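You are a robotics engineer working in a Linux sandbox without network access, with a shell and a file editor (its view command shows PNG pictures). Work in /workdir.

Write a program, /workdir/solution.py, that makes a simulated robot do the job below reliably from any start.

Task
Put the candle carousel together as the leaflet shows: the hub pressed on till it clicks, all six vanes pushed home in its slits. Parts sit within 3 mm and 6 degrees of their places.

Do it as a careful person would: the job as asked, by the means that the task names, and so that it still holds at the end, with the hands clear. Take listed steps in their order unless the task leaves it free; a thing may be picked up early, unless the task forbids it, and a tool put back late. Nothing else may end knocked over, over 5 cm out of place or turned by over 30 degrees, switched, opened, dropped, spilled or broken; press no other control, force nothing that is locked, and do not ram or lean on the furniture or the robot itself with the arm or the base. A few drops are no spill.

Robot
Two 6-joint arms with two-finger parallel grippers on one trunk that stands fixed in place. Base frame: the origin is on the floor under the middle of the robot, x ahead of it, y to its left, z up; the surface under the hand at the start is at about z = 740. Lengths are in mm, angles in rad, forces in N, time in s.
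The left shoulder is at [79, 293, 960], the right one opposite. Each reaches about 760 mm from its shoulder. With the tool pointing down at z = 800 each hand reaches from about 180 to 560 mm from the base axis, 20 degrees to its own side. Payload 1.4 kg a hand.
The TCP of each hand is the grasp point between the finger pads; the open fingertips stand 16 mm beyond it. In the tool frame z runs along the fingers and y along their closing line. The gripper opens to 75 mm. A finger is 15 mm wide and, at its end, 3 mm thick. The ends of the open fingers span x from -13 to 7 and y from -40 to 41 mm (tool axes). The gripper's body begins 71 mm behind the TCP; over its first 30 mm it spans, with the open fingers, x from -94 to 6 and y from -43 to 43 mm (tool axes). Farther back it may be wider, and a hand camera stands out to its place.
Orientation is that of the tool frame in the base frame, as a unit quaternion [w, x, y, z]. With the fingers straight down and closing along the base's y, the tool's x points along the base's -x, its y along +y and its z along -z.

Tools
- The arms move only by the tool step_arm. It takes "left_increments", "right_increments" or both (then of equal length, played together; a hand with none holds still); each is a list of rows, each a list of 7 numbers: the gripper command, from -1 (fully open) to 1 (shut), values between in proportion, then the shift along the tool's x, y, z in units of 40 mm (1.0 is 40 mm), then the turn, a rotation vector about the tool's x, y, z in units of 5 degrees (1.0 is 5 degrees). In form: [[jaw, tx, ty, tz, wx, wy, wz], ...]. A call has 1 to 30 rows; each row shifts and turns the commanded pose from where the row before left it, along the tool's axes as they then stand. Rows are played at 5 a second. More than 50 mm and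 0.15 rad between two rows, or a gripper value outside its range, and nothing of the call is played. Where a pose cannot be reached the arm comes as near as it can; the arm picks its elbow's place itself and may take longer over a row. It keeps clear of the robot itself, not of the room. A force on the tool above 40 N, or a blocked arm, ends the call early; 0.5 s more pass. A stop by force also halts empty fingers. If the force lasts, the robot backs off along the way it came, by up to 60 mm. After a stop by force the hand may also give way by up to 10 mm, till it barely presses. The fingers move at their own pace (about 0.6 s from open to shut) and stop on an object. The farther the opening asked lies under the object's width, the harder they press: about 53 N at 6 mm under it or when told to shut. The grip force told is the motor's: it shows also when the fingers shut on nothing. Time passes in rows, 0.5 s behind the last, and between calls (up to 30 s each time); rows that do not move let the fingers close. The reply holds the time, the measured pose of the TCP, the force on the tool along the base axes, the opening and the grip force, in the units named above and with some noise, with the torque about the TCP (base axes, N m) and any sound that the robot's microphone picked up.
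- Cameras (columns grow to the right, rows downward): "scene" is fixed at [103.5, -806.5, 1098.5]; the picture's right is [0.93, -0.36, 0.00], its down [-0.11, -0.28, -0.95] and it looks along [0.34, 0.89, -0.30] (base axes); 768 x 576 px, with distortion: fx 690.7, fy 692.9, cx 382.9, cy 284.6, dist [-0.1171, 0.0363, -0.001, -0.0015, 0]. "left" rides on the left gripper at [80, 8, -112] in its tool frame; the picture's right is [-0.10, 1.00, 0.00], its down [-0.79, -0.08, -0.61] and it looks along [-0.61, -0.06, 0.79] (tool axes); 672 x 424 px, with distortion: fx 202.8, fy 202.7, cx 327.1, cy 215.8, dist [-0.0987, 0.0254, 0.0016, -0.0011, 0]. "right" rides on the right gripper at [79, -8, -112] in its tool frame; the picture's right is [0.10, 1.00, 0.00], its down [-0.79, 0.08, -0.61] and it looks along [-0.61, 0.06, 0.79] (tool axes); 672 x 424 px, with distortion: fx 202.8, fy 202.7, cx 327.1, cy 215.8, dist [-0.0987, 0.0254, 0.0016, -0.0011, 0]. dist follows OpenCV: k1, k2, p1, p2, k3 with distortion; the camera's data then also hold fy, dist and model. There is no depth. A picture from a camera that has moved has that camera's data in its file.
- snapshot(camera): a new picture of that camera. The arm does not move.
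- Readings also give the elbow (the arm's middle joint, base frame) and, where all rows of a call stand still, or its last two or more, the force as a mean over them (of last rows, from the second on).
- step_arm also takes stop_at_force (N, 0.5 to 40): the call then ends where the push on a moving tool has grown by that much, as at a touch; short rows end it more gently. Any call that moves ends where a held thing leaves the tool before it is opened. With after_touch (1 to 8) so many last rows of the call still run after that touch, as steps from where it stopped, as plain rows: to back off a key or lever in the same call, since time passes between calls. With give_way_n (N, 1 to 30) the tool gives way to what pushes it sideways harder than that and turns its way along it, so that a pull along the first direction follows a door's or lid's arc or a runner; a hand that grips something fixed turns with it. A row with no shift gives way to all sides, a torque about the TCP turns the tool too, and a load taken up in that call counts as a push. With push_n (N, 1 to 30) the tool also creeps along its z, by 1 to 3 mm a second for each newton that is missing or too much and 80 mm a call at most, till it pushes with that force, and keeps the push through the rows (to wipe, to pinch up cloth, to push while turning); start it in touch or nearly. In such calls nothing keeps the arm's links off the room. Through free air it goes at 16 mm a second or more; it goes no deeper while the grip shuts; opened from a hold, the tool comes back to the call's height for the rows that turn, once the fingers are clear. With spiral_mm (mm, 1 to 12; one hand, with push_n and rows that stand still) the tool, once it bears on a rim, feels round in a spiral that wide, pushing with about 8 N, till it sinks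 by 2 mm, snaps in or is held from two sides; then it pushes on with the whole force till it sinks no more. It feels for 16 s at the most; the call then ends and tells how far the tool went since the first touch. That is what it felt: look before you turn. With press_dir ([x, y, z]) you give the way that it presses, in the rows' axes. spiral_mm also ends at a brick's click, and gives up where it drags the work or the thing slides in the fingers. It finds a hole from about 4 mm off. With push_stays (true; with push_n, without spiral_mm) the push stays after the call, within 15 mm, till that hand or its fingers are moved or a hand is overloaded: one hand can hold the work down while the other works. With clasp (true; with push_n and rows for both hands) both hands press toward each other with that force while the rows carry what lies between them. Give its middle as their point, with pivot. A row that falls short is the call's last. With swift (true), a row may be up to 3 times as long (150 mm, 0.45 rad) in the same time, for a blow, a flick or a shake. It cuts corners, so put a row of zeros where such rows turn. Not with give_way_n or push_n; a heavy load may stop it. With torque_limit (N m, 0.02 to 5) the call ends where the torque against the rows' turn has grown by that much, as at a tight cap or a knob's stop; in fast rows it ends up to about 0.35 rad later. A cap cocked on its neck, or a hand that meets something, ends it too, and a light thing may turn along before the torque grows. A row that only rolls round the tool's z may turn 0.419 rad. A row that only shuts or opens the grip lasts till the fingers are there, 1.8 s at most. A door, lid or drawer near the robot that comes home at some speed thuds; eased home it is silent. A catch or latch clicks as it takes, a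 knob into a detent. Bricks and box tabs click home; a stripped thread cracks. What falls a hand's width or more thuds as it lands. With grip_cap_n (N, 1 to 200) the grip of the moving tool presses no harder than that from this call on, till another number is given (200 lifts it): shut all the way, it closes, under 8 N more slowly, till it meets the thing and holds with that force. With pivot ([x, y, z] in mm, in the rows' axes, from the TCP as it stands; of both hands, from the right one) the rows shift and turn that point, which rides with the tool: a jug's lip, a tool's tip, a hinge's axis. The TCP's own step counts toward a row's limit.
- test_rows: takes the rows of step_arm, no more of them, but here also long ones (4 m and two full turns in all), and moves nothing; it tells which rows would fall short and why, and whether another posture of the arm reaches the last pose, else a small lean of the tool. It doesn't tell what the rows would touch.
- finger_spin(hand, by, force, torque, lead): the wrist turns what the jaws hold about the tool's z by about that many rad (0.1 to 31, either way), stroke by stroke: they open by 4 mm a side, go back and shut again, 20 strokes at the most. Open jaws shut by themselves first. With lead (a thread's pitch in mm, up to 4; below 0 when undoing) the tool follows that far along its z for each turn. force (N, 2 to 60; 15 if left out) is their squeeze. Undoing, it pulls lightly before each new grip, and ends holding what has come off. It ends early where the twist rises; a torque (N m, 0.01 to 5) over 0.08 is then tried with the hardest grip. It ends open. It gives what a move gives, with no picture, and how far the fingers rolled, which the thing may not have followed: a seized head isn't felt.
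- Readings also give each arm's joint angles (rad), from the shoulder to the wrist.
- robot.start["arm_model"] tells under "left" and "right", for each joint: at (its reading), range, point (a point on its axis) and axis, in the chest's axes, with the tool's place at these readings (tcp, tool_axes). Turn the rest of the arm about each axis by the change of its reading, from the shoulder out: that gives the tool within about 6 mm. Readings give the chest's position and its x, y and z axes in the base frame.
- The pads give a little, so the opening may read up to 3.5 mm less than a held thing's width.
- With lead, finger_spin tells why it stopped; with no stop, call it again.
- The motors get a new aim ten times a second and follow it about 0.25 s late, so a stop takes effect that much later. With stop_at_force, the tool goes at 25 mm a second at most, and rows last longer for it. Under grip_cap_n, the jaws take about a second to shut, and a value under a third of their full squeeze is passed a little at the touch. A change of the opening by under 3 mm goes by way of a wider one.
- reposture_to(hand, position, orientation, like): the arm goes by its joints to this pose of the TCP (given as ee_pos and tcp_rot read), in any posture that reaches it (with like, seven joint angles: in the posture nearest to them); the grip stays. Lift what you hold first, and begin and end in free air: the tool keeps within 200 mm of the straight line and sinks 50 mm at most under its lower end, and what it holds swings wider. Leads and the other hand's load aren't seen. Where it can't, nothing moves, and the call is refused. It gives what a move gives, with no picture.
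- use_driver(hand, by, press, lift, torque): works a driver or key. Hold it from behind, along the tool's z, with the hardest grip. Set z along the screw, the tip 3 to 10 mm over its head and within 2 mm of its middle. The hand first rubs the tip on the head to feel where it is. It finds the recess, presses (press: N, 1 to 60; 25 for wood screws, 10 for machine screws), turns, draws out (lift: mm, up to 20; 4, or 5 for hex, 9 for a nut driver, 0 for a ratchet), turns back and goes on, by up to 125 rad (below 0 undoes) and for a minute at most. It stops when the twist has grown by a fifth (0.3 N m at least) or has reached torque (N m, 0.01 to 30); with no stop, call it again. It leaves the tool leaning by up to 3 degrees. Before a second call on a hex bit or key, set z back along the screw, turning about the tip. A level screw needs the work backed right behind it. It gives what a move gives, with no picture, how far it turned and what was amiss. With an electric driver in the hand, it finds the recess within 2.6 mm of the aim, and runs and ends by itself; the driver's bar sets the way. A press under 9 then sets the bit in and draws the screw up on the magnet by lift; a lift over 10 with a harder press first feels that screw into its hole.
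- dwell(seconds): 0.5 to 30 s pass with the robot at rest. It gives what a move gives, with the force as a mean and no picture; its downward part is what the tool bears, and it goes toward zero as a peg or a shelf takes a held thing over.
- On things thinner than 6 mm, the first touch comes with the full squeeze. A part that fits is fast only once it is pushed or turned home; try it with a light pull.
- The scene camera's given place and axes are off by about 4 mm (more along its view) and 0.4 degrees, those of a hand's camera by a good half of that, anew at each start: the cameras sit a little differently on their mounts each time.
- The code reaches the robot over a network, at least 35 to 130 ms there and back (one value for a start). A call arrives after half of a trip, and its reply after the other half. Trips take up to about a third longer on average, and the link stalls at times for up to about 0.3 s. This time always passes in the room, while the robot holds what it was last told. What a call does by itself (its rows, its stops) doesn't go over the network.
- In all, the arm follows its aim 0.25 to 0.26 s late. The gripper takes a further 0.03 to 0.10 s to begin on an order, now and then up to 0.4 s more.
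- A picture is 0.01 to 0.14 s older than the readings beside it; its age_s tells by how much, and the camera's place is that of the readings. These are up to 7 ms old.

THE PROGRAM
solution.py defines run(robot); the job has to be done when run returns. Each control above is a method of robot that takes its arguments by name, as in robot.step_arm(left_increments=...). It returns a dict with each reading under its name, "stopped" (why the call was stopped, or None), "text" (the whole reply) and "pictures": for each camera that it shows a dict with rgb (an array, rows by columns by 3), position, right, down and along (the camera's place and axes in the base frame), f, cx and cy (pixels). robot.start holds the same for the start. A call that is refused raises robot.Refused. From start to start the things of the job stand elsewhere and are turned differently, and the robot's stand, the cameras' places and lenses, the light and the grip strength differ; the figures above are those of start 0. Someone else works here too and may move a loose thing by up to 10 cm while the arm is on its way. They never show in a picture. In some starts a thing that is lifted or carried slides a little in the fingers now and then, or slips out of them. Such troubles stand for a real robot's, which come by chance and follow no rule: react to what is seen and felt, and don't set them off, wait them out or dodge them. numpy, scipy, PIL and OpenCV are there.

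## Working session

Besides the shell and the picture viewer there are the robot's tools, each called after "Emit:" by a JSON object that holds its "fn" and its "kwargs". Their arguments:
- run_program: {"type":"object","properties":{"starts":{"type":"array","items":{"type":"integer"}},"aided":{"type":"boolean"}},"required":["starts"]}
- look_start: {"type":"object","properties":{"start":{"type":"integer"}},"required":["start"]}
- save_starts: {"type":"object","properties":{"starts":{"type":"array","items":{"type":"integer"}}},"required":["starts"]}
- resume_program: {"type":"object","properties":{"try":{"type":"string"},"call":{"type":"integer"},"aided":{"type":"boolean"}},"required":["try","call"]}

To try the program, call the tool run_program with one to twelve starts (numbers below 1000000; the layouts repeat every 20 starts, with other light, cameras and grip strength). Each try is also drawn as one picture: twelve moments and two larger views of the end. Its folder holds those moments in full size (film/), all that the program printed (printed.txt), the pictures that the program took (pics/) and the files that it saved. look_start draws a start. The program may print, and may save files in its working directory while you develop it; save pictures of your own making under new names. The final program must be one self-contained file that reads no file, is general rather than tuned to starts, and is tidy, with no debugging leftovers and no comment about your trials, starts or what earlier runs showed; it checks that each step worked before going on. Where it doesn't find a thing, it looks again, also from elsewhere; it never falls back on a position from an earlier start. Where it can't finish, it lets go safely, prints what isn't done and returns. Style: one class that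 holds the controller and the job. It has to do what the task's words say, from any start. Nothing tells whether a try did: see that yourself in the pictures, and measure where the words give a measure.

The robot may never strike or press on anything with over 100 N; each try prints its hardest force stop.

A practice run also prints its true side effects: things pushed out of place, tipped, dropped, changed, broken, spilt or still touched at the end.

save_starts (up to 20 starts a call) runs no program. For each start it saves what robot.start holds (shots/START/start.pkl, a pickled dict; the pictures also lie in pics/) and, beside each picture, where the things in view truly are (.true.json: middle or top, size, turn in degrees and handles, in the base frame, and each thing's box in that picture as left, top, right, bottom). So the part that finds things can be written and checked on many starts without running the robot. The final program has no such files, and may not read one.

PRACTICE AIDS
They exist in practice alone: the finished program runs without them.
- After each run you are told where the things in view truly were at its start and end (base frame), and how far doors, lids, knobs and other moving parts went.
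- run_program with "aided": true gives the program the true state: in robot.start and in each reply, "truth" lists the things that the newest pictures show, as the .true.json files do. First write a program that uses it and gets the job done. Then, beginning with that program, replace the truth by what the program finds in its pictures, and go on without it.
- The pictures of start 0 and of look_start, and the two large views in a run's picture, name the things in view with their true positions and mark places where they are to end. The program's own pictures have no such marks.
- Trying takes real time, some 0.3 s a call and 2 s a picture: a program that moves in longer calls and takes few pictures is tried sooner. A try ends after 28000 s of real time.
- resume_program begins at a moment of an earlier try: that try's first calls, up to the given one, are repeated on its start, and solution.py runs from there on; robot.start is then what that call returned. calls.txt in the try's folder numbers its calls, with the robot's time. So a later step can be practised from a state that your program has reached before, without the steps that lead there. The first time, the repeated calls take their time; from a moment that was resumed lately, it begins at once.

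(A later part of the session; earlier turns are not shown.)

```bash
cd /workdir; cat src/5_move.py src/2_vision.py
```

```text
    # Moving

    def send(self, side, commands, rest):
        """Commands an arm through joint postures, then lets it stand for some rows."""
        arm, rows = self.arms[side], []
        T = forward(arm.links, arm.command)[0]
        for q in commands:
            distance, angle = apart(T, forward(arm.links, q)[0])
            for posture in np.linspace(arm.command, q, 2 + int(max(distance / 40, angle / 7)))[1:]:
                U = forward(arm.links, posture)[0]
                step, T = inv(T) @ U, U
                rows.append(np.r_[arm.jaw, step[:3, 3] / 40, np.degrees(rotvec(step[:3, :3])) / 5].tolist())
            arm.command = q
        rows += [[arm.jaw, 0, 0, 0, 0, 0, 0]] * rest
        for i in range(0, len(rows), 30):
            reply = self.robot.step_arm(**{side + '_increments': rows[i:i + 30]})
            self.now.update(reply)
            self.clicked |= self.arched() and any(word in str(reply.get('heard')) for word in ('snap', 'click'))
            q = np.array(reply[side + '_joint angles'])[JOINTS]
            tool, points, axes = forward(arm.links, q)
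            q += np.linalg.pinv(cross(axes, tool[:3, 3] - points).T) @ (reply[side + '_ee_pos'] - tool[:3, 3])
            self.read_joints(side, q)
            if reply['stopped'] or 'out of reach' in reply['text']:
                arm.command, arm.stopped_at = q, reply['time_s']
                raise Trouble(f'the {side} arm was stopped: {reply["stopped"] or "out of reach"}')

    def drive(self, side, path, load=None):
        """Leads an arm along postures, aiming past each by what weight and friction keep it short.

        A move through free air (no load) teaches that amount. A load is a further bend of the joints.
        """
        arm = self.arms[side]
        self.send(side, [q + arm.sag + (0 if load is None else load) for q in path], 1)
        if load is None:
            for _ in range(3):
                if np.abs(path[-1] - arm.q).max() > .015:
                    self.send(side, [], 3)
            arm.sag = arm.sag + .6 * np.clip(path[-1] - arm.q, -.012, .012)

    def posture(self, side, T, seed=None):
        """The readings at which the tool truly stands at a pose, or None."""
        links, offsets = self.arms[side].links, self.mean[SPAN[side + ' joints']]
        flange = inv(self.error(side + ' shift')) @ T @ inv(self.error(side))
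        q = inverse(links, flange, links.rest if seed is None else seed + offsets)
        return None if q is None else q - offsets

    def leeway(self, side, q):
        links = self.arms[side].links
        return -1 if q is None else min(slack(links, q), slack(links, q + self.mean[SPAN[side + ' joints']]))

    def follow(self, side, poses, load=None):
        """Moves the tool through poses, one in each row."""
        path = [self.arms[side].q]
        for T in poses:
            path.append(self.posture(side, T, path[-1]))
            if self.leeway(side, path[-1]) < min(0, self.leeway(side, path[0]) - .03):
                raise Trouble(f'the {side} hand cannot reach that far')
        self.drive(side, path[1:], load)

    def glide(self, side, T, pace=8, load=None):
        """Moves the tool along a straight line, by the pace in each row."""
        start = self.where(side)
        distance, angle = apart(start, T)
        shares = np.linspace(0, 1, 2 + int(max(distance / pace, angle / 3)))[1:]
        self.follow(side, [between(start, T, share) for share in shares], load)

    def steer(self, side, T, within, point=(0, 0, 0), way=None):
        """Brings the tool to a pose, till a point in its frame is close to where it should be, chiefly across a way."""
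        way = T[:3, 2] if way is None else way
        for _ in range(6):
            self.glide(side, T, 6)
            miss = apply(self.where(side), point) - apply(T, point)
            if length(miss - .6 * (miss @ way) * way) < within:
                return

    def bend(self, side, force, point):
        """How far the joints yield when the arm pushes with a force at a point."""
        _, points, axes = forward(self.arms[side].links, self.arms[side].q + self.mean[SPAN[side + ' joints']])
        return cross(axes, point - apply(self.error(side + ' shift'), points)) @ force / STIFFNESS

    def set_opening(self, side, opening, rows=3):
        jaw = float(np.clip(1 - opening / 37.5, -1, 1))
        if abs(jaw - self.arms[side].jaw) > .01:
            self.arms[side].jaw = jaw
            self.send(side, [], rows)

    def held(self, side):
        return next((name for name in PARTS if self.tree[name][0] == side), None)

    def obstacles(self, side, *but):
        return [body for body in self.bodies() if body.frame not in (side, side + ' arm', self.held(side), *but)]

    def clearance(self, side, q, opening, obstacles, load=None, limit=25):
        """How near an arm, and a part that it carries, comes to the obstacles at a posture."""
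        own = self.limbs(side, q, opening)[:-1]
        if load:
            own.append(self.body(load, own[2].T @ self.tree[load][1] @ self.error(load)))
        return gap(own, obstacles, limit)

    def route(self, side, goal):
        """The postures by which an arm gets to a goal and keeps clear, drawn back and raised at either end if need be."""
        arm, obstacles, load = self.arms[side], self.obstacles(side), self.held(side)
        opening = self.now[side + '_opening']
        ends = [(forward(arm.links, q)[0], self.clearance(side, q, opening, obstacles, load)) for q in (arm.q, goal)]
        if ends[1][1] < 0:
            return None

        def steps(a, b):
            distance, angle = apart(forward(arm.links, a)[0], forward(arm.links, b)[0])
            rows = int(np.ceil(max(distance / 22, angle / 4.5, np.abs(b - a).max() / .08) - 1e-6))
            shares = np.linspace(0, 1, rows + 2 if rows else 1)[1:, None]
            return list(a + (b - a) * shares ** 2 * (3 - 2 * shares))

        @cache
        def margin(a, b):
            least = 0
            for q in steps(np.array(a), np.array(b)):
                T = forward(arm.links, q)[0]
                wanted = min(22, *(room - 2 + .15 * apart(T, end)[0] for end, room in ends))
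                least = min(least, self.clearance(side, q, opening, obstacles, load, wanted) - wanted)
                if least < -max(1, .6 * wanted):
                    return -np.inf
            return least

        def ways_out(q):
            backs = [inverse(arm.links, forward(arm.links, q)[0] @ at(0, 0, -back), q) for back in (0, 25, 60)]
            return [(up + .1 * i, [back, back - up * np.eye(6)[1]]) for i, back in enumerate(backs)
                    for up in (0, .12, .25, .45) if i == 0 or self.leeway(side, back) > 0]

        options = [(a + b + len(middle) / 2, [arm.q, *first, *middle, *last[::-1], goal]) for (a, first), (b, last), middle
                   in product(ways_out(arm.q), ways_out(goal), ([], [self.posture(side, PARKING[side])]))]
        best = np.inf, None
        for cost, vias in sorted(options, key=lambda option: option[0]):
            legs = [(tuple(a), tuple(b)) for a, b in zip(vias, vias[1:])]
            for leg in legs[:2] + legs[-2:] + legs[2:-2]:
                cost -= margin(*leg) / 8 if cost < best[0] else 0
            best = min(best, (cost, vias), key=lambda b: b[0])
        return best[1] and [q for a, b in zip(best[1], best[1][1:]) for q in steps(a, b)]

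    def travel(self, side, T, opening=None):
        """Takes a hand to a pose by a free way; an empty hand that bars all ways is parked first.

        The fingers take a new opening before they set out, or on arrival where that leaves more room.
        """
        arm, goal, other = self.arms[side], self.posture(side, T), OPPOSITE[side]
        if self.leeway(side, goal) < 0:
            raise Trouble(f'the {side} hand cannot reach its place')
        if opening is not None:
            things = self.obstacles(side, other, other + ' arm')
            self.set_opening(side, max((opening, 37.5 * (1 - arm.jaw)), key=lambda width: min(
                self.clearance(side, q, width, things, limit=15) for q in (arm.q, goal))))
        path = self.route(side, goal)
        if path is None and T is not PARKING[side] and not self.held(other):
            self.park(other)
            path = self.route(side, goal)
        if path is None:
            raise Trouble(f'the {side} hand has no free way')
        if arm.stopped_at:
            arm.command, arm.sag, arm.stopped_at = arm.q, np.zeros(6), 0
        if path:
            self.drive(side, path)
        if opening is not None:
            self.set_opening(side, opening)

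    def park(self, side):
        if apart(self.where(side), PARKING[side])[0] > 30:
            self.travel(side, PARKING[side])

    def make_room(self, side, poses):
        """Parks the other hand if it stands near any of the poses that a hand is to take."""
        other = OPPOSITE[side]
        limbs = self.limbs(other, self.arms[other].q, 75)
        for T in poses:
            q = self.posture(side, T)
            if q is not None and self.clearance(side, q, 60, limbs, self.held(side), 20) < 20:
                return self.park(other)

# Pictures

COLOURS = np.array([[78, 104, 105], [165, 127, 88], [90, 64, 50], [140, 50, 46], [48, 82, 52], [185, 175, 163],
                    [122, 92, 35], [115, 110, 105], [38, 22, 12], [55, 53, 51], [140, 132, 127]], float)
SPREADS = np.array([[.45, .13, .1], [.4, .1, .15], [.45, .17, .17], [.4, .35, .15], [.5, .25, .2], [.35, .07, .1],
                    [.6, .15, .45], [.6, .1, .12], [.5, .25, .3], [.4, .07, .08], [.9, .3, .25]])


def camera_pose(pic):
    return pose(pic['position'], rotation([pic['right'], pic['down'], pic['along']]))


def project(pic, points):
    """The pixels of points given in the camera's frame."""
    z = np.maximum(points[..., 2], 1e-3)
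    x, y = points[..., 0] / z, points[..., 1] / z
    k1, k2, p1, p2, k3 = map(float, pic['dist'])
    r = np.minimum(x * x + y * y, 100)
    gain = 1 + r * (k1 + r * (k2 + r * k3))
    return np.stack([pic['f'] * (x * gain + 2 * p1 * x * y + p2 * (r + 2 * x * x)) + pic['cx'],
                     pic['fy'] * (y * gain + p1 * (r + 2 * y * y) + 2 * p2 * x * y) + pic['cy']], -1)


def sight_lines(pic, spacing):
    """The unit rays of a grid of pixels, row by row, in the camera's frame."""
    pixels = np.mgrid[:pic['rgb'].shape[0]:spacing, :pic['rgb'].shape[1]:spacing][::-1].reshape(2, -1).T.astype(float)
    lens = np.array([[pic['f'], 0, pic['cx']], [0, pic['fy'], pic['cy']], [0, 0, 1]], float)
    flat = cv2.undistortPoints(pixels[:, None].copy(), lens, np.array(pic['dist'], float))[:, 0]
    return unit(np.c_[flat, np.ones(len(flat))])


def in_view(pic, points):
    uv, (height, width) = project(pic, points), pic['rgb'].shape[:2]
    return (points[..., 2] > .45 * length(points)) & (uv > 4).all(-1) & (uv < [width - 5, height - 5]).all(-1)


def cast(bodies, eye, rays):
    """What each unit ray from the eye meets first."""
    n = len(rays)
    hit = SimpleNamespace(depth=np.full(n, 1e5), body=np.full(n, -1), solid=np.full(n, -1),
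                          material=np.full(n, OTHER), normal=np.zeros((n, 3)))
    for i, body in enumerate(bodies):
        origin, local = apply(inv(body.T), eye), rays @ body.T[:3, :3]

        def passing(among, centre, radius):
            to = centre - origin
            return among[to @ to - np.maximum(local[among] @ to, 0) ** 2 < radius ** 2]

        some = passing(np.arange(n), body.form.centre, body.form.radius)
        for k, (planes, centre, radius, material) in enumerate(body.form.solids if len(some) else ()):
            near = passing(some, centre, radius)
            slope = local[near] @ planes[:, :3].T
            t = -(planes[:, :3] @ origin + planes[:, 3]) / np.where(np.abs(slope) < 1e-9, 1e-9, slope)
            enter = np.where(slope <= -1e-9, t, -1e9)
            depth = enter.max(1)
            first = (depth > 0) & (depth < np.where(slope > -1e-9, t, 1e9).min(1)) & (depth < hit.depth[near])
            near = near[first]
            hit.depth[near], hit.body[near], hit.solid[near], hit.material[near] = depth[first], i, k, material
            hit.normal[near] = planes[enter.argmax(1)[first], :3] @ body.T[:3, :3].T
    return hit


def outline(pic, camera, bodies, targets, spacing=2.5):
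    """Points on the visible edges of the target bodies, with the materials on either side."""
    eye, back, rows = camera[:3, 3], inv(camera), [np.zeros((0, 8))]
    for i in targets:
        form, T = bodies[i].form, bodies[i].T
        A, B = apply(T, form.starts), apply(T, form.ends)
        one, two = (((apply(inv(T), eye) - form.starts) * normals).sum(1) > 0 for normals in form.normals)
        sharp = (form.normals[0] * form.normals[1]).sum(1) < .8
        ahead = np.maximum(apply(back, A)[:, 2], apply(back, B)[:, 2]) > 20
        edges = np.flatnonzero(((one != two) | (one & two & sharp)) & ahead)
        marks = np.r_[0, np.cumsum(pic['f'] * length(unit(A[edges] - eye) - unit(B[edges] - eye)) + 1e-6)]
        steps = np.arange(spacing / 2, marks[-1], spacing)
        k = np.searchsorted(marks, steps) - 1
        share, edges = (steps - marks[k]) / (marks[k + 1] - marks[k]), edges[k]
        way = B[edges] - A[edges]
        rows.append(np.c_[np.full(len(edges), i), form.owner[edges], A[edges] + share[:, None] * way, unit(way)])
    rows = np.vstack(rows)
    rows = rows[in_view(pic, apply(back, rows[:, 2:5]))]
    X, way = rows[:, 2:5], rows[:, 5:]
    far = length(X - eye)
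    across = unit(cross(way, X - eye)) * (.5 * far / pic['f'])[:, None]
    a, b = (cast(bodies, eye, unit(X + s * across - eye)) for s in (-1, 1))
    own_a, own_b = ((hit.body == rows[:, 0]) & (hit.solid == rows[:, 1]) for hit in (a, b))
    keep = (own_a | own_b) & (own_a | (a.depth > far - 3)) & (own_b | (b.depth > far - 3))
    keep &= (a.material != b.material) | (np.abs(a.depth - b.depth) > 8) | ((a.normal * b.normal).sum(1) < .8)
    for hit in (a, b):
        hit.material[(hit.material == WALNUT) & (hit.normal[:, 2] > .9) & (eye[2] - X[:, 2] < .45 * far)] = OTHER  # sheen
    uv = project(pic, apply(back, X))
    normal = unit(project(pic, apply(back, X + .1 * way)) - uv)[:, ::-1] * [-1, 1]
    normal *= np.sign(((project(pic, apply(back, X + across)) - uv) * normal).sum(1))[:, None]
    return SimpleNamespace(frame=np.array([body.frame for body in bodies])[rows[keep, 0].astype(int)], X=X[keep],
                           uv=uv[keep], normal=normal[keep], sides=np.c_[a.material, b.material][keep])


def tone(rgb):
    """Brightness and two hue axes on a log scale."""
    r, g, b = np.moveaxis(np.log(rgb + 12.), -1, 0)
    return np.stack([(r + g + b) / 3, r - g, g - b], -1)


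def likeness(shade, material):
    """How well tones fit a material, from 0 to 1."""
    return 1 / (1 + (((shade - tone(COLOURS)[material]) / SPREADS[material]) ** 2).sum(-1) / 6) ** 2


def classify(image):
    """For each material, its share in explaining each pixel's colour."""
    shade = tone(image)
    fit = np.stack([likeness(shade, m) ** 2 / SPREADS[m].prod() for m in range(len(COLOURS))])
    return (fit / fit.sum(0)).astype(np.float32)


def steps_across(image, edge, reach):
    """The likeliest colour steps along each edge point's normal: their offsets (px) and weights."""
    t = np.arange(-reach - 3, reach + 3.1, .5)
    grid = (edge.uv[:, None] + t[None, :, None] * edge.normal[:, None]).astype(np.float32)
    line = cv2.remap(image, grid[..., 0], grid[..., 1], cv2.INTER_CUBIC, borderMode=cv2.BORDER_REPLICATE).clip(0, 255)
    step = line[:, 6:-4] - line[:, 4:-6] + line[:, 7:-3] - line[:, 3:-7]
    grey = step.mean(-1, keepdims=True)
    size = np.sqrt(grey[..., 0] ** 2 + 2 * ((step - grey) ** 2).sum(-1)) / 3
    shade = tone(line)
    before, after, a, b = shade[:, 1:-9], shade[:, 9:-1], edge.sides[:, :1], edge.sides[:, 1:]
    fit, swapped = likeness(before, a) * likeness(after, b), likeness(before, b) * likeness(after, a)
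    weight = np.sqrt(fit) * fit / (fit + swapped) * size ** 2 / (size ** 2 + 25)
    left, middle, right = size[:, :-2], size[:, 1:-1], size[:, 2:]
    weight = np.where((middle >= left) & (middle > right), weight[:, 1:-1], 0)
    offset = np.where(weight > 0, t[6:-6] + .25 * (left - right) / np.minimum(left - 2 * middle + right, -1e-6), 0)
    best = np.argsort(-weight, axis=1)[:, :4]
    return np.take_along_axis(offset, best, 1), np.take_along_axis(weight, best, 1)


def coarse_match(shares, edge, modes, rng):
    """The mix of image motions (points, 2, modes; unit variance) that best parts the right materials."""
    keep = rng.permutation(np.flatnonzero(edge.sides[:, 0] != edge.sides[:, 1]))[:350]
    if len(keep) < 10:
        return np.zeros(modes.shape[2])
    uv, normal, sides, modes = edge.uv[keep], edge.normal[keep], edge.sides[keep], modes[keep]
    extent, (height, width) = np.sqrt((modes ** 2).sum((1, 2)).mean()), shares.shape[1:]
    tries = np.vstack([np.zeros(modes.shape[2]), rng.normal(size=(3000, modes.shape[2]))])
    for scale in (1, .5, .25, .12, .06):
        blur = float(np.clip(.15 * extent * scale, .7, 5))
        soft = np.stack([cv2.GaussianBlur(share, (0, 0), blur) for share in shares])
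        moved = uv + np.einsum('nkm,tm->tnk', modes, tries, optimize=True)
        score = -.003 * len(uv) * (tries ** 2).sum(1)
        for k, sign in enumerate((-1, 1)):
            p = (moved + sign * (1 + blur) * normal + .5).astype(int)
            x, y = p[..., 0].clip(0, width - 1), p[..., 1].clip(0, height - 1)
            score += (soft[sides[:, k], y, x] - soft[sides[:, 1 - k], y, x]).sum(1)
        best = tries[np.argsort(-score)[:20]]
        tries = np.vstack([best, np.repeat(best, 40, 0) + rng.normal(size=(800, best.shape[1])) * scale * .35])
    return best[0]


def scan(pic, camera, shares, probes, materials, rng):
    """The places (x, y, heading) where points of given materials fit a picture best, the best first."""
    weights = 1 / np.sqrt(np.bincount(materials)[materials])
    back, (height, width) = inv(camera).astype(np.float32), shares.shape[1:]
    probes = probes.astype(np.float32)

    def merit(places, soft):
        x, y, heading = places.astype(np.float32).T[..., None]
        c, s = np.cos(np.radians(heading)), np.sin(np.radians(heading))
        world = np.stack([x + c * probes[:, 0] - s * probes[:, 1], y + s * probes[:, 0] + c * probes[:, 1],
                          probes[:, 2] + 0 * x], -1)
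        uv = project(pic, world @ back[:3, :3].T + back[:3, 3]) + 1.5
        u, v = uv[..., 0].clip(0, width + 1).astype(int), uv[..., 1].clip(0, height + 1).astype(int)
        return soft[materials, v, u] @ weights

    places = rng.uniform([220, -520, -180], [680, 560, 180], (30000, 3))
    for blur, count, spread in ((3, 300, 8), (2, 150, 4), (1, 60, 2), (1, 60, 0)):
        soft = [np.pad(cv2.GaussianBlur(share + .2 * shares[HAND], (0, 0), blur), 1, constant_values=.2)
                for share in shares]
        merits = np.concatenate([merit(some, np.stack(soft)) for some in np.array_split(places, 15)])
        best = places[np.argsort(-merits)[:count]]
        places = np.vstack([best, np.repeat(best, 20, 0) + rng.normal(size=(20 * count, 3)) * spread])
    return best
```

```bash
cd /workdir; cat src/1_geometry.py; cat dev/hooks.py dev/build.py dev/show.py dev/watchdog.py
```

```text
"""Puts the candle carousel together with two arms, guided by the hand cameras.

Every thing, hand and camera is a frame in one tree. A Kalman filter holds the frames' errors
and corrects them by laying the edges of a model of the scene on the edges in each picture.
Lengths are in mm, forces in N, joint angles in rad and all other angles in degrees.
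"""
from collections import Counter
from functools import cache
from itertools import product
from types import SimpleNamespace

import cv2
import numpy as np
from scipy.spatial import ConvexHull


# Poses

def pose(p=(0, 0, 0), R=None):
    T = np.eye(4)
    T[:3, 3] = p
    if R is not None:
        T[:3, :3] = R
    return T


def turn(vector):
    return cv2.Rodrigues(np.array(vector, float))[0]


def rotvec(R):
    return cv2.Rodrigues(np.array(R))[0].ravel()


def rotation(axes):
    """The rotation nearest to three rounded axes."""
    u, _, v = np.linalg.svd(np.transpose(axes))
    return u @ v


def at(x, y, z):
    return pose((x, y, z))


def rx(angle):
    return pose(R=turn([np.radians(angle), 0, 0]))


def ry(angle):
    return pose(R=turn([0, np.radians(angle), 0]))


def rz(angle):
    return pose(R=turn([0, 0, np.radians(angle)]))


def inv(T):
    return pose(-T[:3, :3].T @ T[:3, 3], T[:3, :3].T)


def apply(T, points):
    return np.asarray(points, float) @ T[:3, :3].T + T[:3, 3]


def length(v):
    return np.sqrt(np.square(v).sum(-1))


def cross(a, b):
    return a[..., [1, 2, 0]] * b[..., [2, 0, 1]] - a[..., [2, 0, 1]] * b[..., [1, 2, 0]]


def unit(v):
    return v / np.maximum(length(v), 1e-9)[..., None]


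def apart(T, U):
    """The distance and the angle between two poses."""
    return length(T[:3, 3] - U[:3, 3]), np.degrees(length(rotvec(T[:3, :3].T @ U[:3, :3])))


def between(T, U, share):
    return pose(T[:3, 3] + share * (U[:3, 3] - T[:3, 3]),
                T[:3, :3] @ turn(share * rotvec(T[:3, :3].T @ U[:3, :3])))


def twists(T):
    """As columns, the motions (shift of the origin, turn) along and about a pose's axes."""
    axes = T[:3, :3].T
    return np.block([[axes, 0 * axes], [cross(T[:3, 3], axes), axes]]).T


def aim(point, heading, lean):
    """A tool pose whose fingers point down, leaning toward a heading."""
    return pose(point) @ rz(heading) @ ry(180 - lean)


def bearing(v):
    return np.degrees(np.arctan2(v[1], v[0]))


def wrap(angle):
    return (angle + 180) % 360 - 180


# Arm kinematics

JOINTS = [0, 1, 3, 4, 5, 6]


def arm_links(model, chest):
    axes = unit(np.array(model['axis'])[JOINTS])
    return SimpleNamespace(rest=np.array(model['at'])[JOINTS], limits=np.array(model['range'])[JOINTS],
                           points=np.array(model['point'])[JOINTS] + chest, axes=axes,
                           skew=np.array([cross(np.eye(3), axis) for axis in axes]),
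                           tool=pose(np.array(model['tcp']) + chest, rotation(model['tool_axes'])))


def forward(links, q):
    """The tool's pose, and each joint's point and axis."""
    a = (q - links.rest)[:, None, None]
    turns = np.eye(3) + np.sin(a) * links.skew + (1 - np.cos(a)) * links.skew @ links.skew
    R, t, points, axes = np.eye(3), np.zeros(3), np.empty((6, 3)), np.empty((6, 3))
    for i in range(6):
        points[i], axes[i] = R @ links.points[i] + t, R @ links.axes[i]
        R = R @ turns[i]
        t = points[i] - R @ links.points[i]
    return pose(t, R) @ links.tool, points, axes


def inverse(links, T, seed):
    """The joint angles near a seed that give a tool pose, or None."""
    q = np.array(seed, float)
    for _ in range(20):
        now, points, axes = forward(links, q)
        miss = np.hstack([T[:3, 3] - now[:3, 3], 200 * rotvec(T[:3, :3] @ now[:3, :3].T)])
        if np.abs(miss).max() < .01:
            return q
        J = np.hstack([cross(axes, now[:3, 3] - points), 200 * axes]).T
        step = np.linalg.solve(J.T @ J + 20 * np.eye(6), J.T @ miss)
        q += step * min(1, .4 / np.abs(step).max())
    return None


def slack(links, q):
    """How far a posture is from the joints' ends and from the stretched elbow (rad)."""
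    return min((q - links.limits[:, 0]).min(), (links.limits[:, 1] - q).min(), q[2] - .45)


def guard(links, q):
    """Balls (centre, radius) round an arm as it is read, out of which the robot keeps the other arm's."""
    tool, points, _ = forward(links, q)
    hand = apply(tool, [[-44, 0, -80], [-15, 0, -35], [0, 0, 0]])
    return np.c_[np.vstack([np.linspace(points[2], points[3], 4), points[4:], hand]), [66, 52, 44, 49, 69, 44, 62, 44, 19]]


# Shapes: unions of convex solids, each of one material

TABLE, WOOD, WALNUT, RED, GREEN, WHITE, BRASS, STEEL, HOLE, HAND, OTHER = range(11)
TABLE_TOP = 740
FLAT = at(-39.8, 0, 0) @ ry(90)  # a vane that lies along x with its middle at the origin


def box(x0, x1, y0, y1, z0, z1):
    return np.array([[x, y, z] for x in (x0, x1) for y in (y0, y1) for z in (z0, z1)], float)


def prism(corners, z0, z1):
    return np.array([[x, y, z] for z in (z0, z1) for x, y in corners], float)


def lathe(profile, sides=20):
    angles, swell = np.arange(sides) * 2 * np.pi / sides, 2 / (1 + np.cos(np.pi / sides))
    return np.array([[swell * r * np.cos(a), swell * r * np.sin(a), z] for r, z in profile for a in angles])


def shape(pieces, grain=4):
    """Planes, edges and points on the edges of a list of (corner points, material)."""
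    solids, walls, edges, offset = [], [], [], 0
    for k, (points, material) in enumerate(pieces):
        hull, low, high = ConvexHull(points), points.min(0), points.max(0)
        planes, centre, normals = np.unique(hull.equations.round(6), axis=0), (low + high) / 2, hull.equations[:, :3]
        solids.append((planes, centre, length(points - centre).max(), material))
        walls.append(np.r_[planes, np.c_[np.eye(3), -high], np.c_[-np.eye(3), low]])
        for f, (corners, near) in enumerate(zip(hull.simplices + offset, hull.neighbors)):
            edges += [[corners[i - 1], corners[i - 2], k, *normals[f], *normals[g]]
                      for i, g in enumerate(near) if f < g and normals[f] @ normals[g] < .99999]
        offset += len(points)
    edges, corners = np.array(edges), np.vstack([points for points, _ in pieces])
    starts, ends = corners[edges[:, 0].astype(int)], corners[edges[:, 1].astype(int)]
    skin = np.vstack([np.linspace(a, b, 2 + int(length(a - b) / grain)) for a, b in zip(starts, ends)])
    skin = skin[np.unique((skin / grain).round(), axis=0, return_index=True)[1]]
    centre = (corners.min(0) + corners.max(0)) / 2
    return SimpleNamespace(solids=solids, walls=np.vstack(walls), cuts=np.cumsum([0, *map(len, walls[:-1])]),
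                           starts=starts, ends=ends, owner=edges[:, 2], normals=(edges[:, 3:6], edges[:, 6:]), skin=skin,
                           centre=centre, half=corners.max(0) - centre, radius=length(corners - centre).max())


def placed(form, T, frame, balls=None):
    """A shape at a pose, with the middle and half size of the upright box round it."""
    return SimpleNamespace(form=form, T=T, frame=frame, balls=balls,
                           box=(apply(T, form.centre), np.abs(T[:3, :3]) @ form.half))


def slit(k):
    """The mouth of a slit in the hub's frame: x points out, y runs along the slit."""
    return rz(60 * k) @ at(24, 0, 12) @ rx(35)


def kit_shapes():
    """The parts and their holders, each with its foot at the origin; a vane's foot is the end of its tab."""
    base = [(lathe([(82, 0), (85, 3.5), (85, 17.5), (84, 19.8), (82, 20.8)], 48), WALNUT), (lathe([(2.6, 20), (2.6, 20.85)], 12), HOLE)]
    arch = [(box(-13.5, 13.5, -9, 9, 127, 148), WOOD), (lathe([(5.5, 126.95), (5.5, 148.05)], 12), HOLE)]
    dots = [(50, 37), (50, 62), (50, 87.2), (44, 111.2), (27.1, 129.5)]
    for s in (-1, 1):
        base.append((box(s * 43.8, s * 56.6, -6.4, 6.4, 20, 20.85), HOLE))
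        base += [(lathe([(r, 20.8), (r, top)]) + [0, s * 64.5, 0], material)
                 for r, top, material in ((15.8, 22.9, BRASS), (11.7, 35.2, BRASS), (7.2, 35.25, HOLE))]
        arch += [(box(s * 42.3, s * 58, -5.8, 5.8, 12, 87.4), WOOD), (box(s * 44, s * 56, -5.6, 5.6, 0, 12), WOOD)]
        arch += [(np.array([[s * r * np.cos(a), y, 87.4 + r * np.sin(a)] for r in (42.3, 58) for y in (-5.8, 5.8)
                            for a in np.radians([13 * k, 13 * k + 13])]), WOOD) for k in range(6)]
        arch += [(apply(at(s * x, 0, z) @ rx(90), lathe([(2.5, -6.1), (2.5, 6.1)], 12)), RED) for x, z in dots]
    spindle = [(lathe([(2.4, 0), (2.4, 176)], 12), STEEL), (lathe([(34, 17.5), (34, 21.9)], 40), WHITE),
               (lathe([(3.5, 78.3), (6.7, 81.5), (6.7, 99.3), (3.5, 102.5)], 16), RED)]
    tiers = [(10.8, 21.9), (6.3, 36.1)], [(8.3, 36.1), (3.5, 49.5)], [(5.5, 49.5), (.3, 62.8)]
    spindle += [(apply(rz(120 * k) @ at(21, 0, 0), lathe(tier, 16)), GREEN) for k in range(3) for tier in tiers]
    hub = [(prism([apply(rz(30 + 60 * k), [27.7, 0, 0])[:2] for k in range(6)], 0, 24), RED),
           (lathe([(3.1, -.05), (3.1, 24.05)], 12), HOLE)]
    hub += [(apply(slit(k) @ at(0, -.25, -.35), box(-1, .05, -6.6, 6.6, -3.7, 3.7)), HOLE) for k in range(6)]
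    blade = [(-24.7, 4.8), (26, 16), (35.5, 14.5), (41.3, 7.7)]
    vane = box(-39.8, -24.7, -4.8, 4.8, -2, 2), prism(blade + [(43.2, 0)] + [(x, -y) for x, y in blade], -2, 2)
    return dict(
        base=base, arch=arch, spindle=spindle, hub=hub, vane=[(apply(inv(FLAT), points), WOOD) for points in vane],
        sweep=[(lathe([(96, 0), (96, 24)]), OTHER)],
        candle=[(lathe([(7, 0), (7, 56.5), (1.9, 64.5)]), WHITE)],
        finial=[(lathe([(5.7, 8), (8, 11.9), (8.3, 20.2), (5.8, 27.3), (.9, 38)]), GREEN)],
        block=[(box(-85, 85, -120, 120, 0, 22), WOOD)],
        rest=[(box(-110, 110, -95, 95, 0, 7.8), WALNUT)]
        + [(box(x - 3.7, x + 3.7, -90, 90, 7.8, 20), WOOD) for x in (-82.4, -26.2, 26.2, 82.4)])


def robot_shapes():
    """Fingers and palm in the tool's frame, the limbs along z from their upper joint."""
    tip = [(6.3, 15.8, 0, 3), (-6.1, 15.8, 0, 3)]
    middle = [(5, -5.2, 0, 6.7), (-24.9, -5.2, .6, 6.7)]
    root = [(6.8, -55.8, 3.2, 25.4), (-48.8, -31.5, 2.4, 12), (-48.8, -55.8, 4.2, 20)]
    finger = [np.array([[x, y, z] for x, z, *ys in rows for y in ys]) for rows in (tip + middle, middle + root)]
    finger += [np.array([[x, y, z] for y in (6, 14) for x, z in [(-48, -32), (-94, -56), (-94, -62), (-48, -62)]]),
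               box(-48, 7, 0, 24, -68, -56)]
    palm = [box(-94, 7, -43, 43, -90, -66), lathe([(30, -200), (30, -90)], 12) + [-44, 0, 0],
            box(-96, -70, -20, 20, -200, -90)]
    pieces = dict(finger=finger, thumb=[points * [1, -1, 1] for points in finger], palm=palm,
                  lens=[box(-20, 75, -12, 12, -126, -114), box(72, 101, -20, 20, -135, -105)],
                  wrist=[lathe([(42, -35), (42, 100)], 8)], forearm=[lathe([(40, -35), (36, 270)], 8)],
                  upper=[lathe([(45, -40), (45, 300)], 8)])
    return {kind: [(points, HAND) for points in group] for kind, group in pieces.items()}


def room_shapes():
    """What the hands keep off, in the base frame: the table, the robot's stand, the room for the leaflet."""
    leaflet = [[x, y, z] for y in (-300, 400) for x, z in [(625, 740), (765, 1010), (900, 1010), (900, 740)]]
    return dict(table=[(box(180, 900, -800, 800, 700, TABLE_TOP), TABLE)],
                stand=[(box(-200, 172, -460, 460, 700, 862), OTHER)], leaflet=[(np.array(leaflet, float), OTHER)])


def gap(ones, others, limit):
    """The least distance between two lists of placed shapes or their guard balls, if it is under the limit."""
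    for a, b in product(*([body.balls for body in group if body.balls is not None] for group in (ones, others))):
        limit = min(limit, (length(a[:, None, :3] - b[:, :3]) - a[:, 3:] - b[:, 3]).min())
    a, b = np.array([body.box for body in ones])[:, None], np.array([body.box for body in others])
    bounds = (np.abs(a - b)[..., 0, :] - (a + b)[..., 1, :]).max(-1)
    for i, j in sorted(zip(*np.nonzero(bounds < limit)), key=lambda pair: bounds[pair]):
        for one, two in ((ones[i], others[j]), (others[j], ones[i])) if bounds[i, j] < limit else ():
            form, points = one.form, apply(inv(one.T) @ two.T, two.form.skin)
            points = points[(np.abs(points - form.centre) < form.half + limit).all(1)]
            heights = form.walls[:, :3] @ points.T + form.walls[:, 3:]
            limit = np.maximum.reduceat(heights, form.cuts).min(initial=limit)
    return limit




import pickle, time, base64, zlib, traceback, os
np.set_printoptions(precision=1, suppress=True, linewidth=220)
HALF = dict(base=18, spindle=88, arch=74, finial=19, candle=32, vane=41.5, hub=12, block=11, rest=10)
STATE = None; LIMIT = 1500; OVER = True
def short(n): return n[:2] + (n[-1] if ' ' in n else '')
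def six(T): return np.r_[T[:3, 3], np.degrees(rotvec(T[:3, :3]))]
_init = Trouble.__init__
def _told(self, *a):
    _init(self, *a)
    if DEV: DEV[0].say('  TROUBLE', *a)
Trouble.__init__ = _told; DEV = []
class Wrap:
    def __init__(s, robot, dev): s.r, s.d, s.start, s.Refused = robot, dev, robot.start, getattr(robot, 'Refused', Exception)
    def step_arm(s, **k):
        s.d.calls += 1; r = s.r.step_arm(**k)
        notes = [l for l in r['text'].split('\n') if l.split(':')[0] not in r or l.startswith('heard') or 'reach' in l]
        if notes or r['stopped']: s.d.say('   NOTE', r['stopped'] or '', notes)
        return r
    def snapshot(s, **k):
        s.d.calls += 1; r = s.r.snapshot(**k); s.d.truth = r.get('truth') or []; return r
class Dev(Carousel):
    KEEP = ('tree', 'mean', 'cov', 'arms', 'seats', 'clicks', 'calls')
    def __init__(s, robot):
        s.calls = 0; s.truth = []; s.t0 = time.time(); s.logf = open('log.txt', 'w'); s.rec = []; s.pushing = None
        w = Wrap(robot, s); DEV.append(s)
        if STATE:
            st = pickle.loads(zlib.decompress(base64.b64decode(STATE))); now = dict(robot.start); w.start = st.pop('start')
            super().__init__(w); s.__dict__.update(st); s.now.update({k: v for k, v in now.items() if k != 'pictures'})
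            s.now.update(st['now'])
        else: super().__init__(w)
        s.start0 = {k: v for k, v in w.start.items() if k != 'pictures'}
        s.start0['pictures'] = {c: {k: v for k, v in p.items() if k != 'rgb'} for c, p in w.start['pictures'].items()}
    def say(s, *a): print(f"[{s.calls} t{s.now['time_s']:.0f}]", *a, file=s.logf, flush=True)
    def state(s): return {k: v for k, v in s.__dict__.items() if not callable(v) and k not in ('robot', 'forms', 'room', 'logf', 'rec', 't0', 'start0', 'truth', 'now', 'rng')}
    def mark(s, tag):
        st = s.state(); st['start'] = s.start0; st['now'] = {k: v for k, v in s.now.items() if k not in ('pictures', 'truth')}
        pickle.dump(st, open(f'ck_{s.calls:04d}_{tag.replace(" ", "")}.pkl', 'wb')); s.say('=====', tag, f'real {time.time() - s.t0:.0f}')
    def grip(s, name): s.mark('pick ' + name); s.pushing = name; return super().grip(name)
    def insert(s, name): s.mark('place ' + name); s.pushing = name; return super().insert(name)
    def finish(s, name, *a):
        s.mark('finish ' + name); super().finish(name, *a)
        s.say('  DONE' if s.done[name] else '  NOTDONE', name, six(inv(s.place_of(s.seats[name])) @ s.where(name)), s.tr())
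    def swing(s, name, home): r = super().swing(name, home); s.say('  swing', s.tr()); return r
    def squeeze(s, name):
        s.mark('squeeze ' + name); s.pushing = name; s.say('  before', s.vanes()); s.sq = True
        try: super().squeeze(name)
        finally: s.sq = False
        s.say('  after', s.vanes(), [f'{n[-1]}:{s.standing_out(n, s.place_of(s.seats[n])):.1f}' for n in VANES])
    def glide(s, side, *a, **k):
        super().glide(side, *a, **k)
        if getattr(s, 'sq', 0): s.say('   sq', side[0], s.vanes())
    def vanes(s):
        t = s.now.get('truth') or []; H = [x for x in t if x['name'].endswith('hub')]
        return ' '.join(f"hub{x['centre']}" for x in H) + ' ' + ' '.join(f"{x['yaw']:.0f}:r{length(np.subtract(x['centre'], H[0]['centre'])[:2]):.1f}/{np.ptp(x['foot_top_z']):.0f}" for x in sorted(t, key=lambda x: x['yaw']) if H and x['name'].endswith('vane'))
    def inspect(s):
        s.mark('inspect'); super().inspect()
        for n in s.seats: s.say('  insp', n, six(inv(s.place_of(s.seats[n])) @ s.where(n)))
    def recover(s): s.mark('recover'); s.say('  RECOVER', s.tr(True)); return super().recover()
    def tr(s, every=False):
        t = s.now.get('truth') or []; H = [np.array(x['centre']) for x in t if x['name'].endswith('hub')]
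        return ' '.join(f"{x['name'].split()[-1][:2]}{np.array(x['centre']).astype(int)}{x['yaw']:.0f}/{x['tilt']}".replace('  ', ' ') + (f"r{length((x['centre'] - H[0])[:2]):.1f}" if H and x['name'].endswith('vane') and x['centre'][2] > 800 else '')
                        for x in t if every or x['name'].split()[-1] in ('hub', 'arch', (s.pushing or ' x').split()[0]) and x['centre'][2] > 790)
    def push(s, name, home, *a):
        s.ps = (name, home); s.trace = []
        try: return super().push(name, home, *a)
        finally: s.ps = None; s.say('  push', ' '.join(s.trace), s.tr() if name in VANES else '')
    def watch(s, name, seat):
        r = super().watch(name, seat); s.say('  watch', name, six(inv(s.place_of(seat)) @ s.where(name)), 'hub', s.where('hub', 'base')[:2, 3] if 'hub' in s.seats else '', s.tr() if name in VANES else ''); return r
    def bend(s, side, force, point): s.lastF = length(force); return super().bend(side, force, point)
    def drive(s, side, path, load=None):
        a = s.arms[side]; q0 = a.q
        try: return super().drive(side, path, load)
        finally:
            s.rec.append(dict(side=side, q0=q0, path=np.array(path), q=a.q, cmd=a.command, load=load, sag=a.sag.copy(), F=s.now[side + '_contact_force'], call=s.calls))
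            if getattr(s, 'ps', None):
                n, home = s.ps; d = (inv(home) @ s.where(n))[:3, 3]
                s.trace.append(f"{d[2]:.1f}/{length(d[:2]):.1f}" + (f'@{s.lastF:.0f}' if s.lastF else ''))
    def steer(s, side, T, within, point=(0, 0, 0), *a):
        c = s.calls; super().steer(side, T, within, point, *a)
        s.say('  steer', s.calls - c, apply(s.where(side), point) - apply(T, point), f'{apart(s.where(side), T)[1]:.1f}deg')
    def travel(s, side, goal, *a):
        super().travel(side, goal, *a); T = s.where(side); z = T[:3, 2]
        s.say('  travel', side, T[:3, 3], f'head {bearing(z):.0f} lean {np.degrees(np.arccos(-z[2])):.0f} leeway {s.leeway(side, s.arms[side].q):.2f}')
    def prepare(s, pic, side): return super().prepare(pic, side) if 'rgb' in pic else None
    def fit(s, pic, names):
        if pic is None: return {}
        m = super().fit(pic, names); s.match = m; s.first = getattr(s, 'first', None) or m; return m
    def find_part(s, pic, name):
        t = time.time(); r = super().find_part(pic, name); s.say('  find_part', name, r, six(s.where(name) @ inv(kind_of(name).lying[0])) if r else '', f'{time.time() - t:.0f}s'); return r
    def choose_grasp(s, name):
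        t = time.time(); g, w = super().choose_grasp(name); G = s.where(name) @ g
        s.say('  grasp', name, g[:3, 3], w, f'lean {np.degrees(np.arccos(-G[2, 2])):.0f} {time.time() - t:.0f}s'); return g, w
    def find(s, pic, name, *a):
        r = super().find(pic, name, *a); s.say('  find', name, r, six(s.where(name)) if r else ''); return r
    def study(s, pic):
        s.first = None; before = s.belief(); r = super().study(pic)
        txt = ' '.join(f"{short(n)}:{k}/{v * 100:.0f}" for n, (k, v) in sorted(s.first.items()) if k >= 12)
        s.say('  look', pic['camera'][0], txt, ' '.join('LOST:' + short(n) for n, v in r.items() if v < MATCH), s.rel())
        pickle.dump(dict(pic={k: v for k, v in pic.items() if k not in ('rgb', 'image', 'shares')}, before=before, after=s.belief(), arms=s.arms, truth=s.truth,
                         now={k: v for k, v in s.now.items() if k not in ('pictures', 'truth', 'text')}), open(f'lk_{s.calls:04d}.pkl', 'wb'))
        return r
    def rel(s):
        n = s.held('left') or s.held('right') or s.pushing
        if not n or n not in s.known() or 'base' not in s.tree: return ''
        k = n.split()[0]; est = apply(s.where(n, 'base'), [0, 0, HALF[k]]); out = f'| {short(n)} {est}'
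        B = [t for t in s.truth if t['name'].endswith('base')]; P = [t for t in s.truth if t['name'].endswith(k)]
        if B and P:
            B = inv(at(*B[0]['centre']) @ rz(B[0]['yaw']) @ at(0, 0, -18))
            if (B @ s.where('base'))[0, 0] < 0: B = rz(180) @ B
            t = min(P, key=lambda t: length(apply(B, t['centre']) - est)); out += f" true{apply(B, t['centre']) - est} tilt{t['tilt']}"
        return out
def run(robot):
    off = _watchdog(LIMIT); c = None
    try: c = Dev(robot); script(c)
    except BaseException as e:
        print(traceback.format_exc()[-700:] if not isinstance(e, Trouble) else f'TROUBLE {e}')
        if c: c.say('EXC', repr(e))
    finally:
        off()
        if c: c.mark('end'); pickle.dump(c.rec, open('rec.pkl', 'wb')); print('calls', c.calls, 'sim', c.now['time_s'], 'real', round(time.time() - c.t0))
import glob,sys,os
# build.py [script.py]  -> solution.py ; with a script: dev build with hooks
src=''.join(open(f).read() for f in sorted(glob.glob('/workdir/src/*.py')))
open('/workdir/dev/sol.py','w').write(src)
if len(sys.argv)>1:
    if sys.argv[1]=='lib': sys.exit()
    src+=open('/workdir/dev/watchdog.py').read()+open('/workdir/dev/hooks.py').read()
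    for a in sys.argv[1:]: src+='\n'+(open(a).read() if os.path.exists(a) else a)+'\n'
open('/workdir/solution.py','w').write(src)
import cv2,numpy as np
def overlay(c,pic,names=None,sc=2,crop=None):
    e=c.edges(pic,names or c.known()); im=pic['rgb'][...,::-1]; crop=crop or [0,0,im.shape[1],im.shape[0]]
    im=cv2.resize(np.ascontiguousarray(im[crop[1]:crop[3],crop[0]:crop[2]]),None,fx=sc,fy=sc,interpolation=cv2.INTER_CUBIC)
    for p in (e.uv-crop[:2]+.5)*sc-.5: cv2.circle(im,(int(p[0]*16),int(p[1]*16)),14,(0,255,0),-1,cv2.LINE_AA,4)
    return im
import pickle,sys,glob
sys.path.insert(0,'/workdir/dev')
def load(run,call,when='after'):
    import sol
    st=pickle.load(open(sorted(glob.glob(run+'/ck_*.pkl'))[0],'rb'))
    class R: start=st['start']
    c=load.c=getattr(load,'c',None) or sol.Carousel(R)
    d=pickle.load(open(f'{run}/lk_{call:04d}.pkl','rb')); c.revert(d[when]); c.arms=d['arms']; c.now.update(d['now']); side=d['pic']['camera'].split()[0]
    k=sorted(glob.glob(run+"/lk_*.pkl")).index(f"{run}/lk_{call:04d}.pkl"); f=sorted([x for x in glob.glob(run+"/pics/*.png") if "/000_" not in x],key=lambda x:int(x.split("/")[-1].split("_")[0]))[k:]
    pic=c.prepare({**d['pic'],'rgb':cv2.imread(f[0])[...,::-1].copy()},side); c.truth=d['truth']
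    return c,pic
def ck(f):
    import sol
    st=pickle.load(open(f,'rb'))
    class R: start=st.pop('start')
    c=sol.Carousel(R); now=st.pop('now'); c.__dict__.update(st); c.now.update(now); return c
if __name__=='__main__':
    # show.py run scale cols raw(0/1/2) call[:name[:w:h]]...
    from sol import *
    run,sc,cols,raw=sys.argv[1],float(sys.argv[2]),int(sys.argv[3]),int(sys.argv[4]); ims=[]
    for a in sys.argv[5:]:
        a=a.split(':'); c,pic=load(run,int(a[0])); crop=None
        if len(a)>1:
            n=a[1].replace('_',' '); w,h=map(int,a[2:4]) if len(a)>2 else (200,150)
            p=project(pic,apply(c.where(n,pic['camera']),c.forms[n.split()[0]].centre if n not in SIDES else [0,0,0])).astype(int)
            x,y=np.clip(p[0]-w//2,0,672-w),np.clip(p[1]-h//2,0,424-h); crop=[x,y,x+w,y+h]
        for names in [[c.known()+list(SIDES)],[['base_']],[['base_'],c.known()+list(SIDES)]][raw]:
            im=overlay(c,pic,names,sc,crop); cv2.putText(im,a[0],(3,14),0,.5,(0,255,255),1); ims.append(im)
    H=max(i.shape[0] for i in ims);W=max(i.shape[1] for i in ims); ims=[np.pad(i,((0,H-i.shape[0]),(0,W-i.shape[1]),(0,0))) for i in ims]
    while len(ims)%cols: ims.append(0*ims[0])
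    cv2.imwrite('/workdir/v/m.png',np.vstack([np.hstack(ims[i:i+cols]) for i in range(0,len(ims),cols)]))

def _watchdog(seconds):
    import signal, threading, os, sys
    def bell(*_): raise KeyboardInterrupt('watchdog')
    try: signal.signal(signal.SIGALRM, bell); signal.alarm(seconds)
    except Exception as e: print('no alarm', e)
    def kill(): print('watchdog kill', flush=True); os._exit(3)
    t = threading.Timer(seconds + 60, kill); t.daemon = True; t.start()
    def off():
        t.cancel()
        try: signal.alarm(0)
        except Exception: pass
    return off
```

```bash
cd /workdir; cat dev/mock.py; cat /tmp/full.py; ls runs/017_start112 | head -80 | tr '\n' ' '; ls runs/016_start104 | grep ck_ | tr '\n' ' '
```

```text
# kinematic mock: plans and motions only
import sys,pickle,time,traceback; sys.path.insert(0,'/workdir/dev')
from sol import *; from truthlib import truth,start
np.set_printoptions(precision=0,suppress=True,linewidth=190)
HALF=dict(base=18,block=11,rest=10)
class M(Carousel):
    def __init__(s,i):
        class R: Refused=KeyError
        R.start=start(i); super().__init__(R); s.D=truth(i); s.t=0; s.out=[]; s.low=99; s.parks=0
    def send(s,side,commands,rest):
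        a=s.arms[side]; s.t+=.2*(len(commands)+rest)+.6
        if len(commands): a.command=commands[-1]; s.read_joints(side,a.command)
        h=s.held(side); w=getattr(s,'w',0)
        s.now[side+'_opening']=max(37.5*(1-a.jaw),w-1 if a.jaw==1 else 0)
        if h=='hub' and s.where('hub')[2,3]<911.5 and s.where('hub')[2,3]>900 and length(s.where('hub','base')[:2,3])<2: s.clicked=True
    def bend(s,*a): return 0
    def choose_grasp(s,name):
        r=super().choose_grasp(name); s.w=r[1]; s.out.append(str(r[0][:3,3].round()).replace(' ',',').replace(',,',',').replace('.','') if name in VANES else ''); return r
    def best_pose(s,*a,**k):
        r=super().best_pose(*a,**k); s.merit=r[0]; return r
    def snap(s,side): return None
    def study(s,pic): return {n:1 for n in s.known()}
    def fit(s,*a): return {}
    def prepare(s,*a): return None
    def find(s,pic,n,*a):
        t=s.D[n][0]; s.hang(n,None,at(*t['centre'])@rz(t['yaw'])@at(0,0,-HALF[n]),np.zeros(6)); return True
    def finish(s,name,*a): s.note(kind_of(name).side,f'm{s.merit:.1f}'); return super().finish(name,*a)
    def note(s,side,x=''):
        z=s.where(side)[:3,2]; s.out.append(f'{side[0]}{bearing(z):.0f}/{np.degrees(np.arccos(-z[2])):.0f}{x}')
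    def grip(s,n,*a): s.out.append('|'+n[:2]); super().grip(n,*a)
    def choose_stances(s,pair):
        r=super().choose_stances(pair); s.out.append('|sq'+str([(a[0],c) for a,b,c in r]).replace(' ','')); return r
    def travel(s,side,T,*a):
        if T is PARKING[side]: s.out.append('P')
        return super().travel(side,T,*a)
    def post_watcher(s,side,point,*a):
        super().post_watcher(side,point,*a); e=s.where(side+" camera")[:3,3]-point; s.out.append(f'w{length(e):.0f}@{bearing(e):.0f}^{np.degrees(np.arcsin(e[2]/length(e))):.0f}')
if __name__=='__main__':
  for i in eval(sys.argv[1]):
    t=time.time(); m=M(i)
    try:
        m.work()
        for s in SIDES: m.park(s)
    except Trouble as e: m.out.append('TROUBLE '+str(e))
    print(i,f'{time.time()-t:.0f}s sim{m.t:.0f}',' '.join(m.out),flush=True)
LIMIT = 5400
def script(c): c.work()
calls.txt ck_0000_recover.pkl ck_0004_pickspindle.pkl ck_0017_placespindle.pkl ck_0044_finishspindle.pkl ck_0054_pickarch.pkl ck_0066_placearch.pkl ck_0150_finisharch.pkl ck_0157_pickcandle1.pkl ck_0171_placecandle1.pkl ck_0194_finishcandle1.pkl ck_0205_pickcandle2.pkl ck_0222_placecandle2.pkl ck_0246_finishcandle2.pkl ck_0257_pickhub.pkl ck_0271_placehub.pkl ck_0292_finishhub.pkl ck_0297_pickvane1.pkl ck_0308_placevane1.pkl ck_0325_finishvane1.pkl ck_0330_pickvane2.pkl ck_0342_placevane2.pkl ck_0364_finishvane2.pkl ck_0372_pickvane3.pkl ck_0384_placevane3.pkl ck_0402_finishvane3.pkl ck_0407_pickvane4.pkl ck_0419_placevane4.pkl ck_0444_recover.pkl ck_0456_recover.pkl ck_0467_recover.pkl ck_0475_recover.pkl ck_0483_recover.pkl ck_0491_recover.pkl ck_0498_recover.pkl ck_0521_recover.pkl ck_0537_recover.pkl ck_0556_recover.pkl ck_0572_recover.pkl ck_0588_recover.pkl ck_0609_end.pkl film film.png lk_0002.pkl lk_0004.pkl lk_0007.pkl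 lk_0009.pkl lk_0017.pkl lk_0020.pkl lk_0023.pkl lk_0026.pkl lk_0027.pkl lk_0043.pkl lk_0044.pkl lk_0053.pkl lk_0054.pkl lk_0057.pkl lk_0060.pkl lk_0066.pkl lk_0069.pkl lk_0072.pkl lk_0074.pkl lk_0075.pkl lk_0106.pkl lk_0107.pkl lk_0111.pkl lk_0112.pkl lk_0149.pkl lk_0150.pkl lk_0156.pkl lk_0157.pkl lk_0161.pkl lk_0163.pkl lk_0171.pkl lk_0174.pkl lk_0176.pkl lk_0179.pkl lk_0180.pkl lk_0193.pkl lk_0194.pkl ck_0000_recover.pkl ck_0004_pickspindle.pkl ck_0014_placespindle.pkl ck_0040_finishspindle.pkl ck_0056_pickarch.pkl ck_0068_placearch.pkl ck_0143_finisharch.pkl ck_0156_pickcandle1.pkl ck_0167_placecandle1.pkl ck_0191_finishcandle1.pkl ck_0200_pickcandle2.pkl ck_0214_placecandle2.pkl ck_0243_finishcandle2.pkl ck_0255_pickhub.pkl ck_0272_placehub.pkl ck_0287_finishhub.pkl ck_0294_pickvane1.pkl ck_0306_placevane1.pkl ck_0323_finishvane1.pkl ck_0330_pickvane2.pkl ck_0341_placevane2.pkl ck_0362_finishvane2.pkl ck_0370_pickvane3.pkl ck_0382_placevane3.pkl ck_0401_finishvane3.pkl ck_0410_pickvane4.pkl ck_0422_placevane4.pkl ck_0446_finishvane4.pkl ck_0455_pickvane5.pkl ck_0474_placevane5.pkl ck_0496_finishvane5.pkl ck_0506_pickvane6.pkl ck_0521_placevane6.pkl ck_0537_finishvane6.pkl ck_0545_squeezevane1.pkl ck_0569_squeezevane2.pkl ck_0574_recover.pkl ck_0576_squeezevane2.pkl ck_0579_recover.pkl ck_0581_squeezevane2.pkl ck_0584_recover.pkl ck_0586_squeezevane3.pkl ck_0609_squeezevane3.pkl ck_0633_squeezevane3.pkl ck_0659_squeezevane4.pkl ck_0664_recover.pkl ck_0667_squeezevane4.pkl ck_0691_squeezevane4.pkl ck_0724_squeezevane1.pkl ck_0747_squeezevane5.pkl ck_0754_recover.pkl ck_0759_squeezevane5.pkl ck_0765_recover.pkl ck_0767_squeezevane5.pkl ck_0773_recover.pkl ck_0775_pickfinial.pkl ck_0787_placefinial.pkl ck_0822_finishfinial.pkl ck_0830_inspect.pkl ck_0840_end.pkl 
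```

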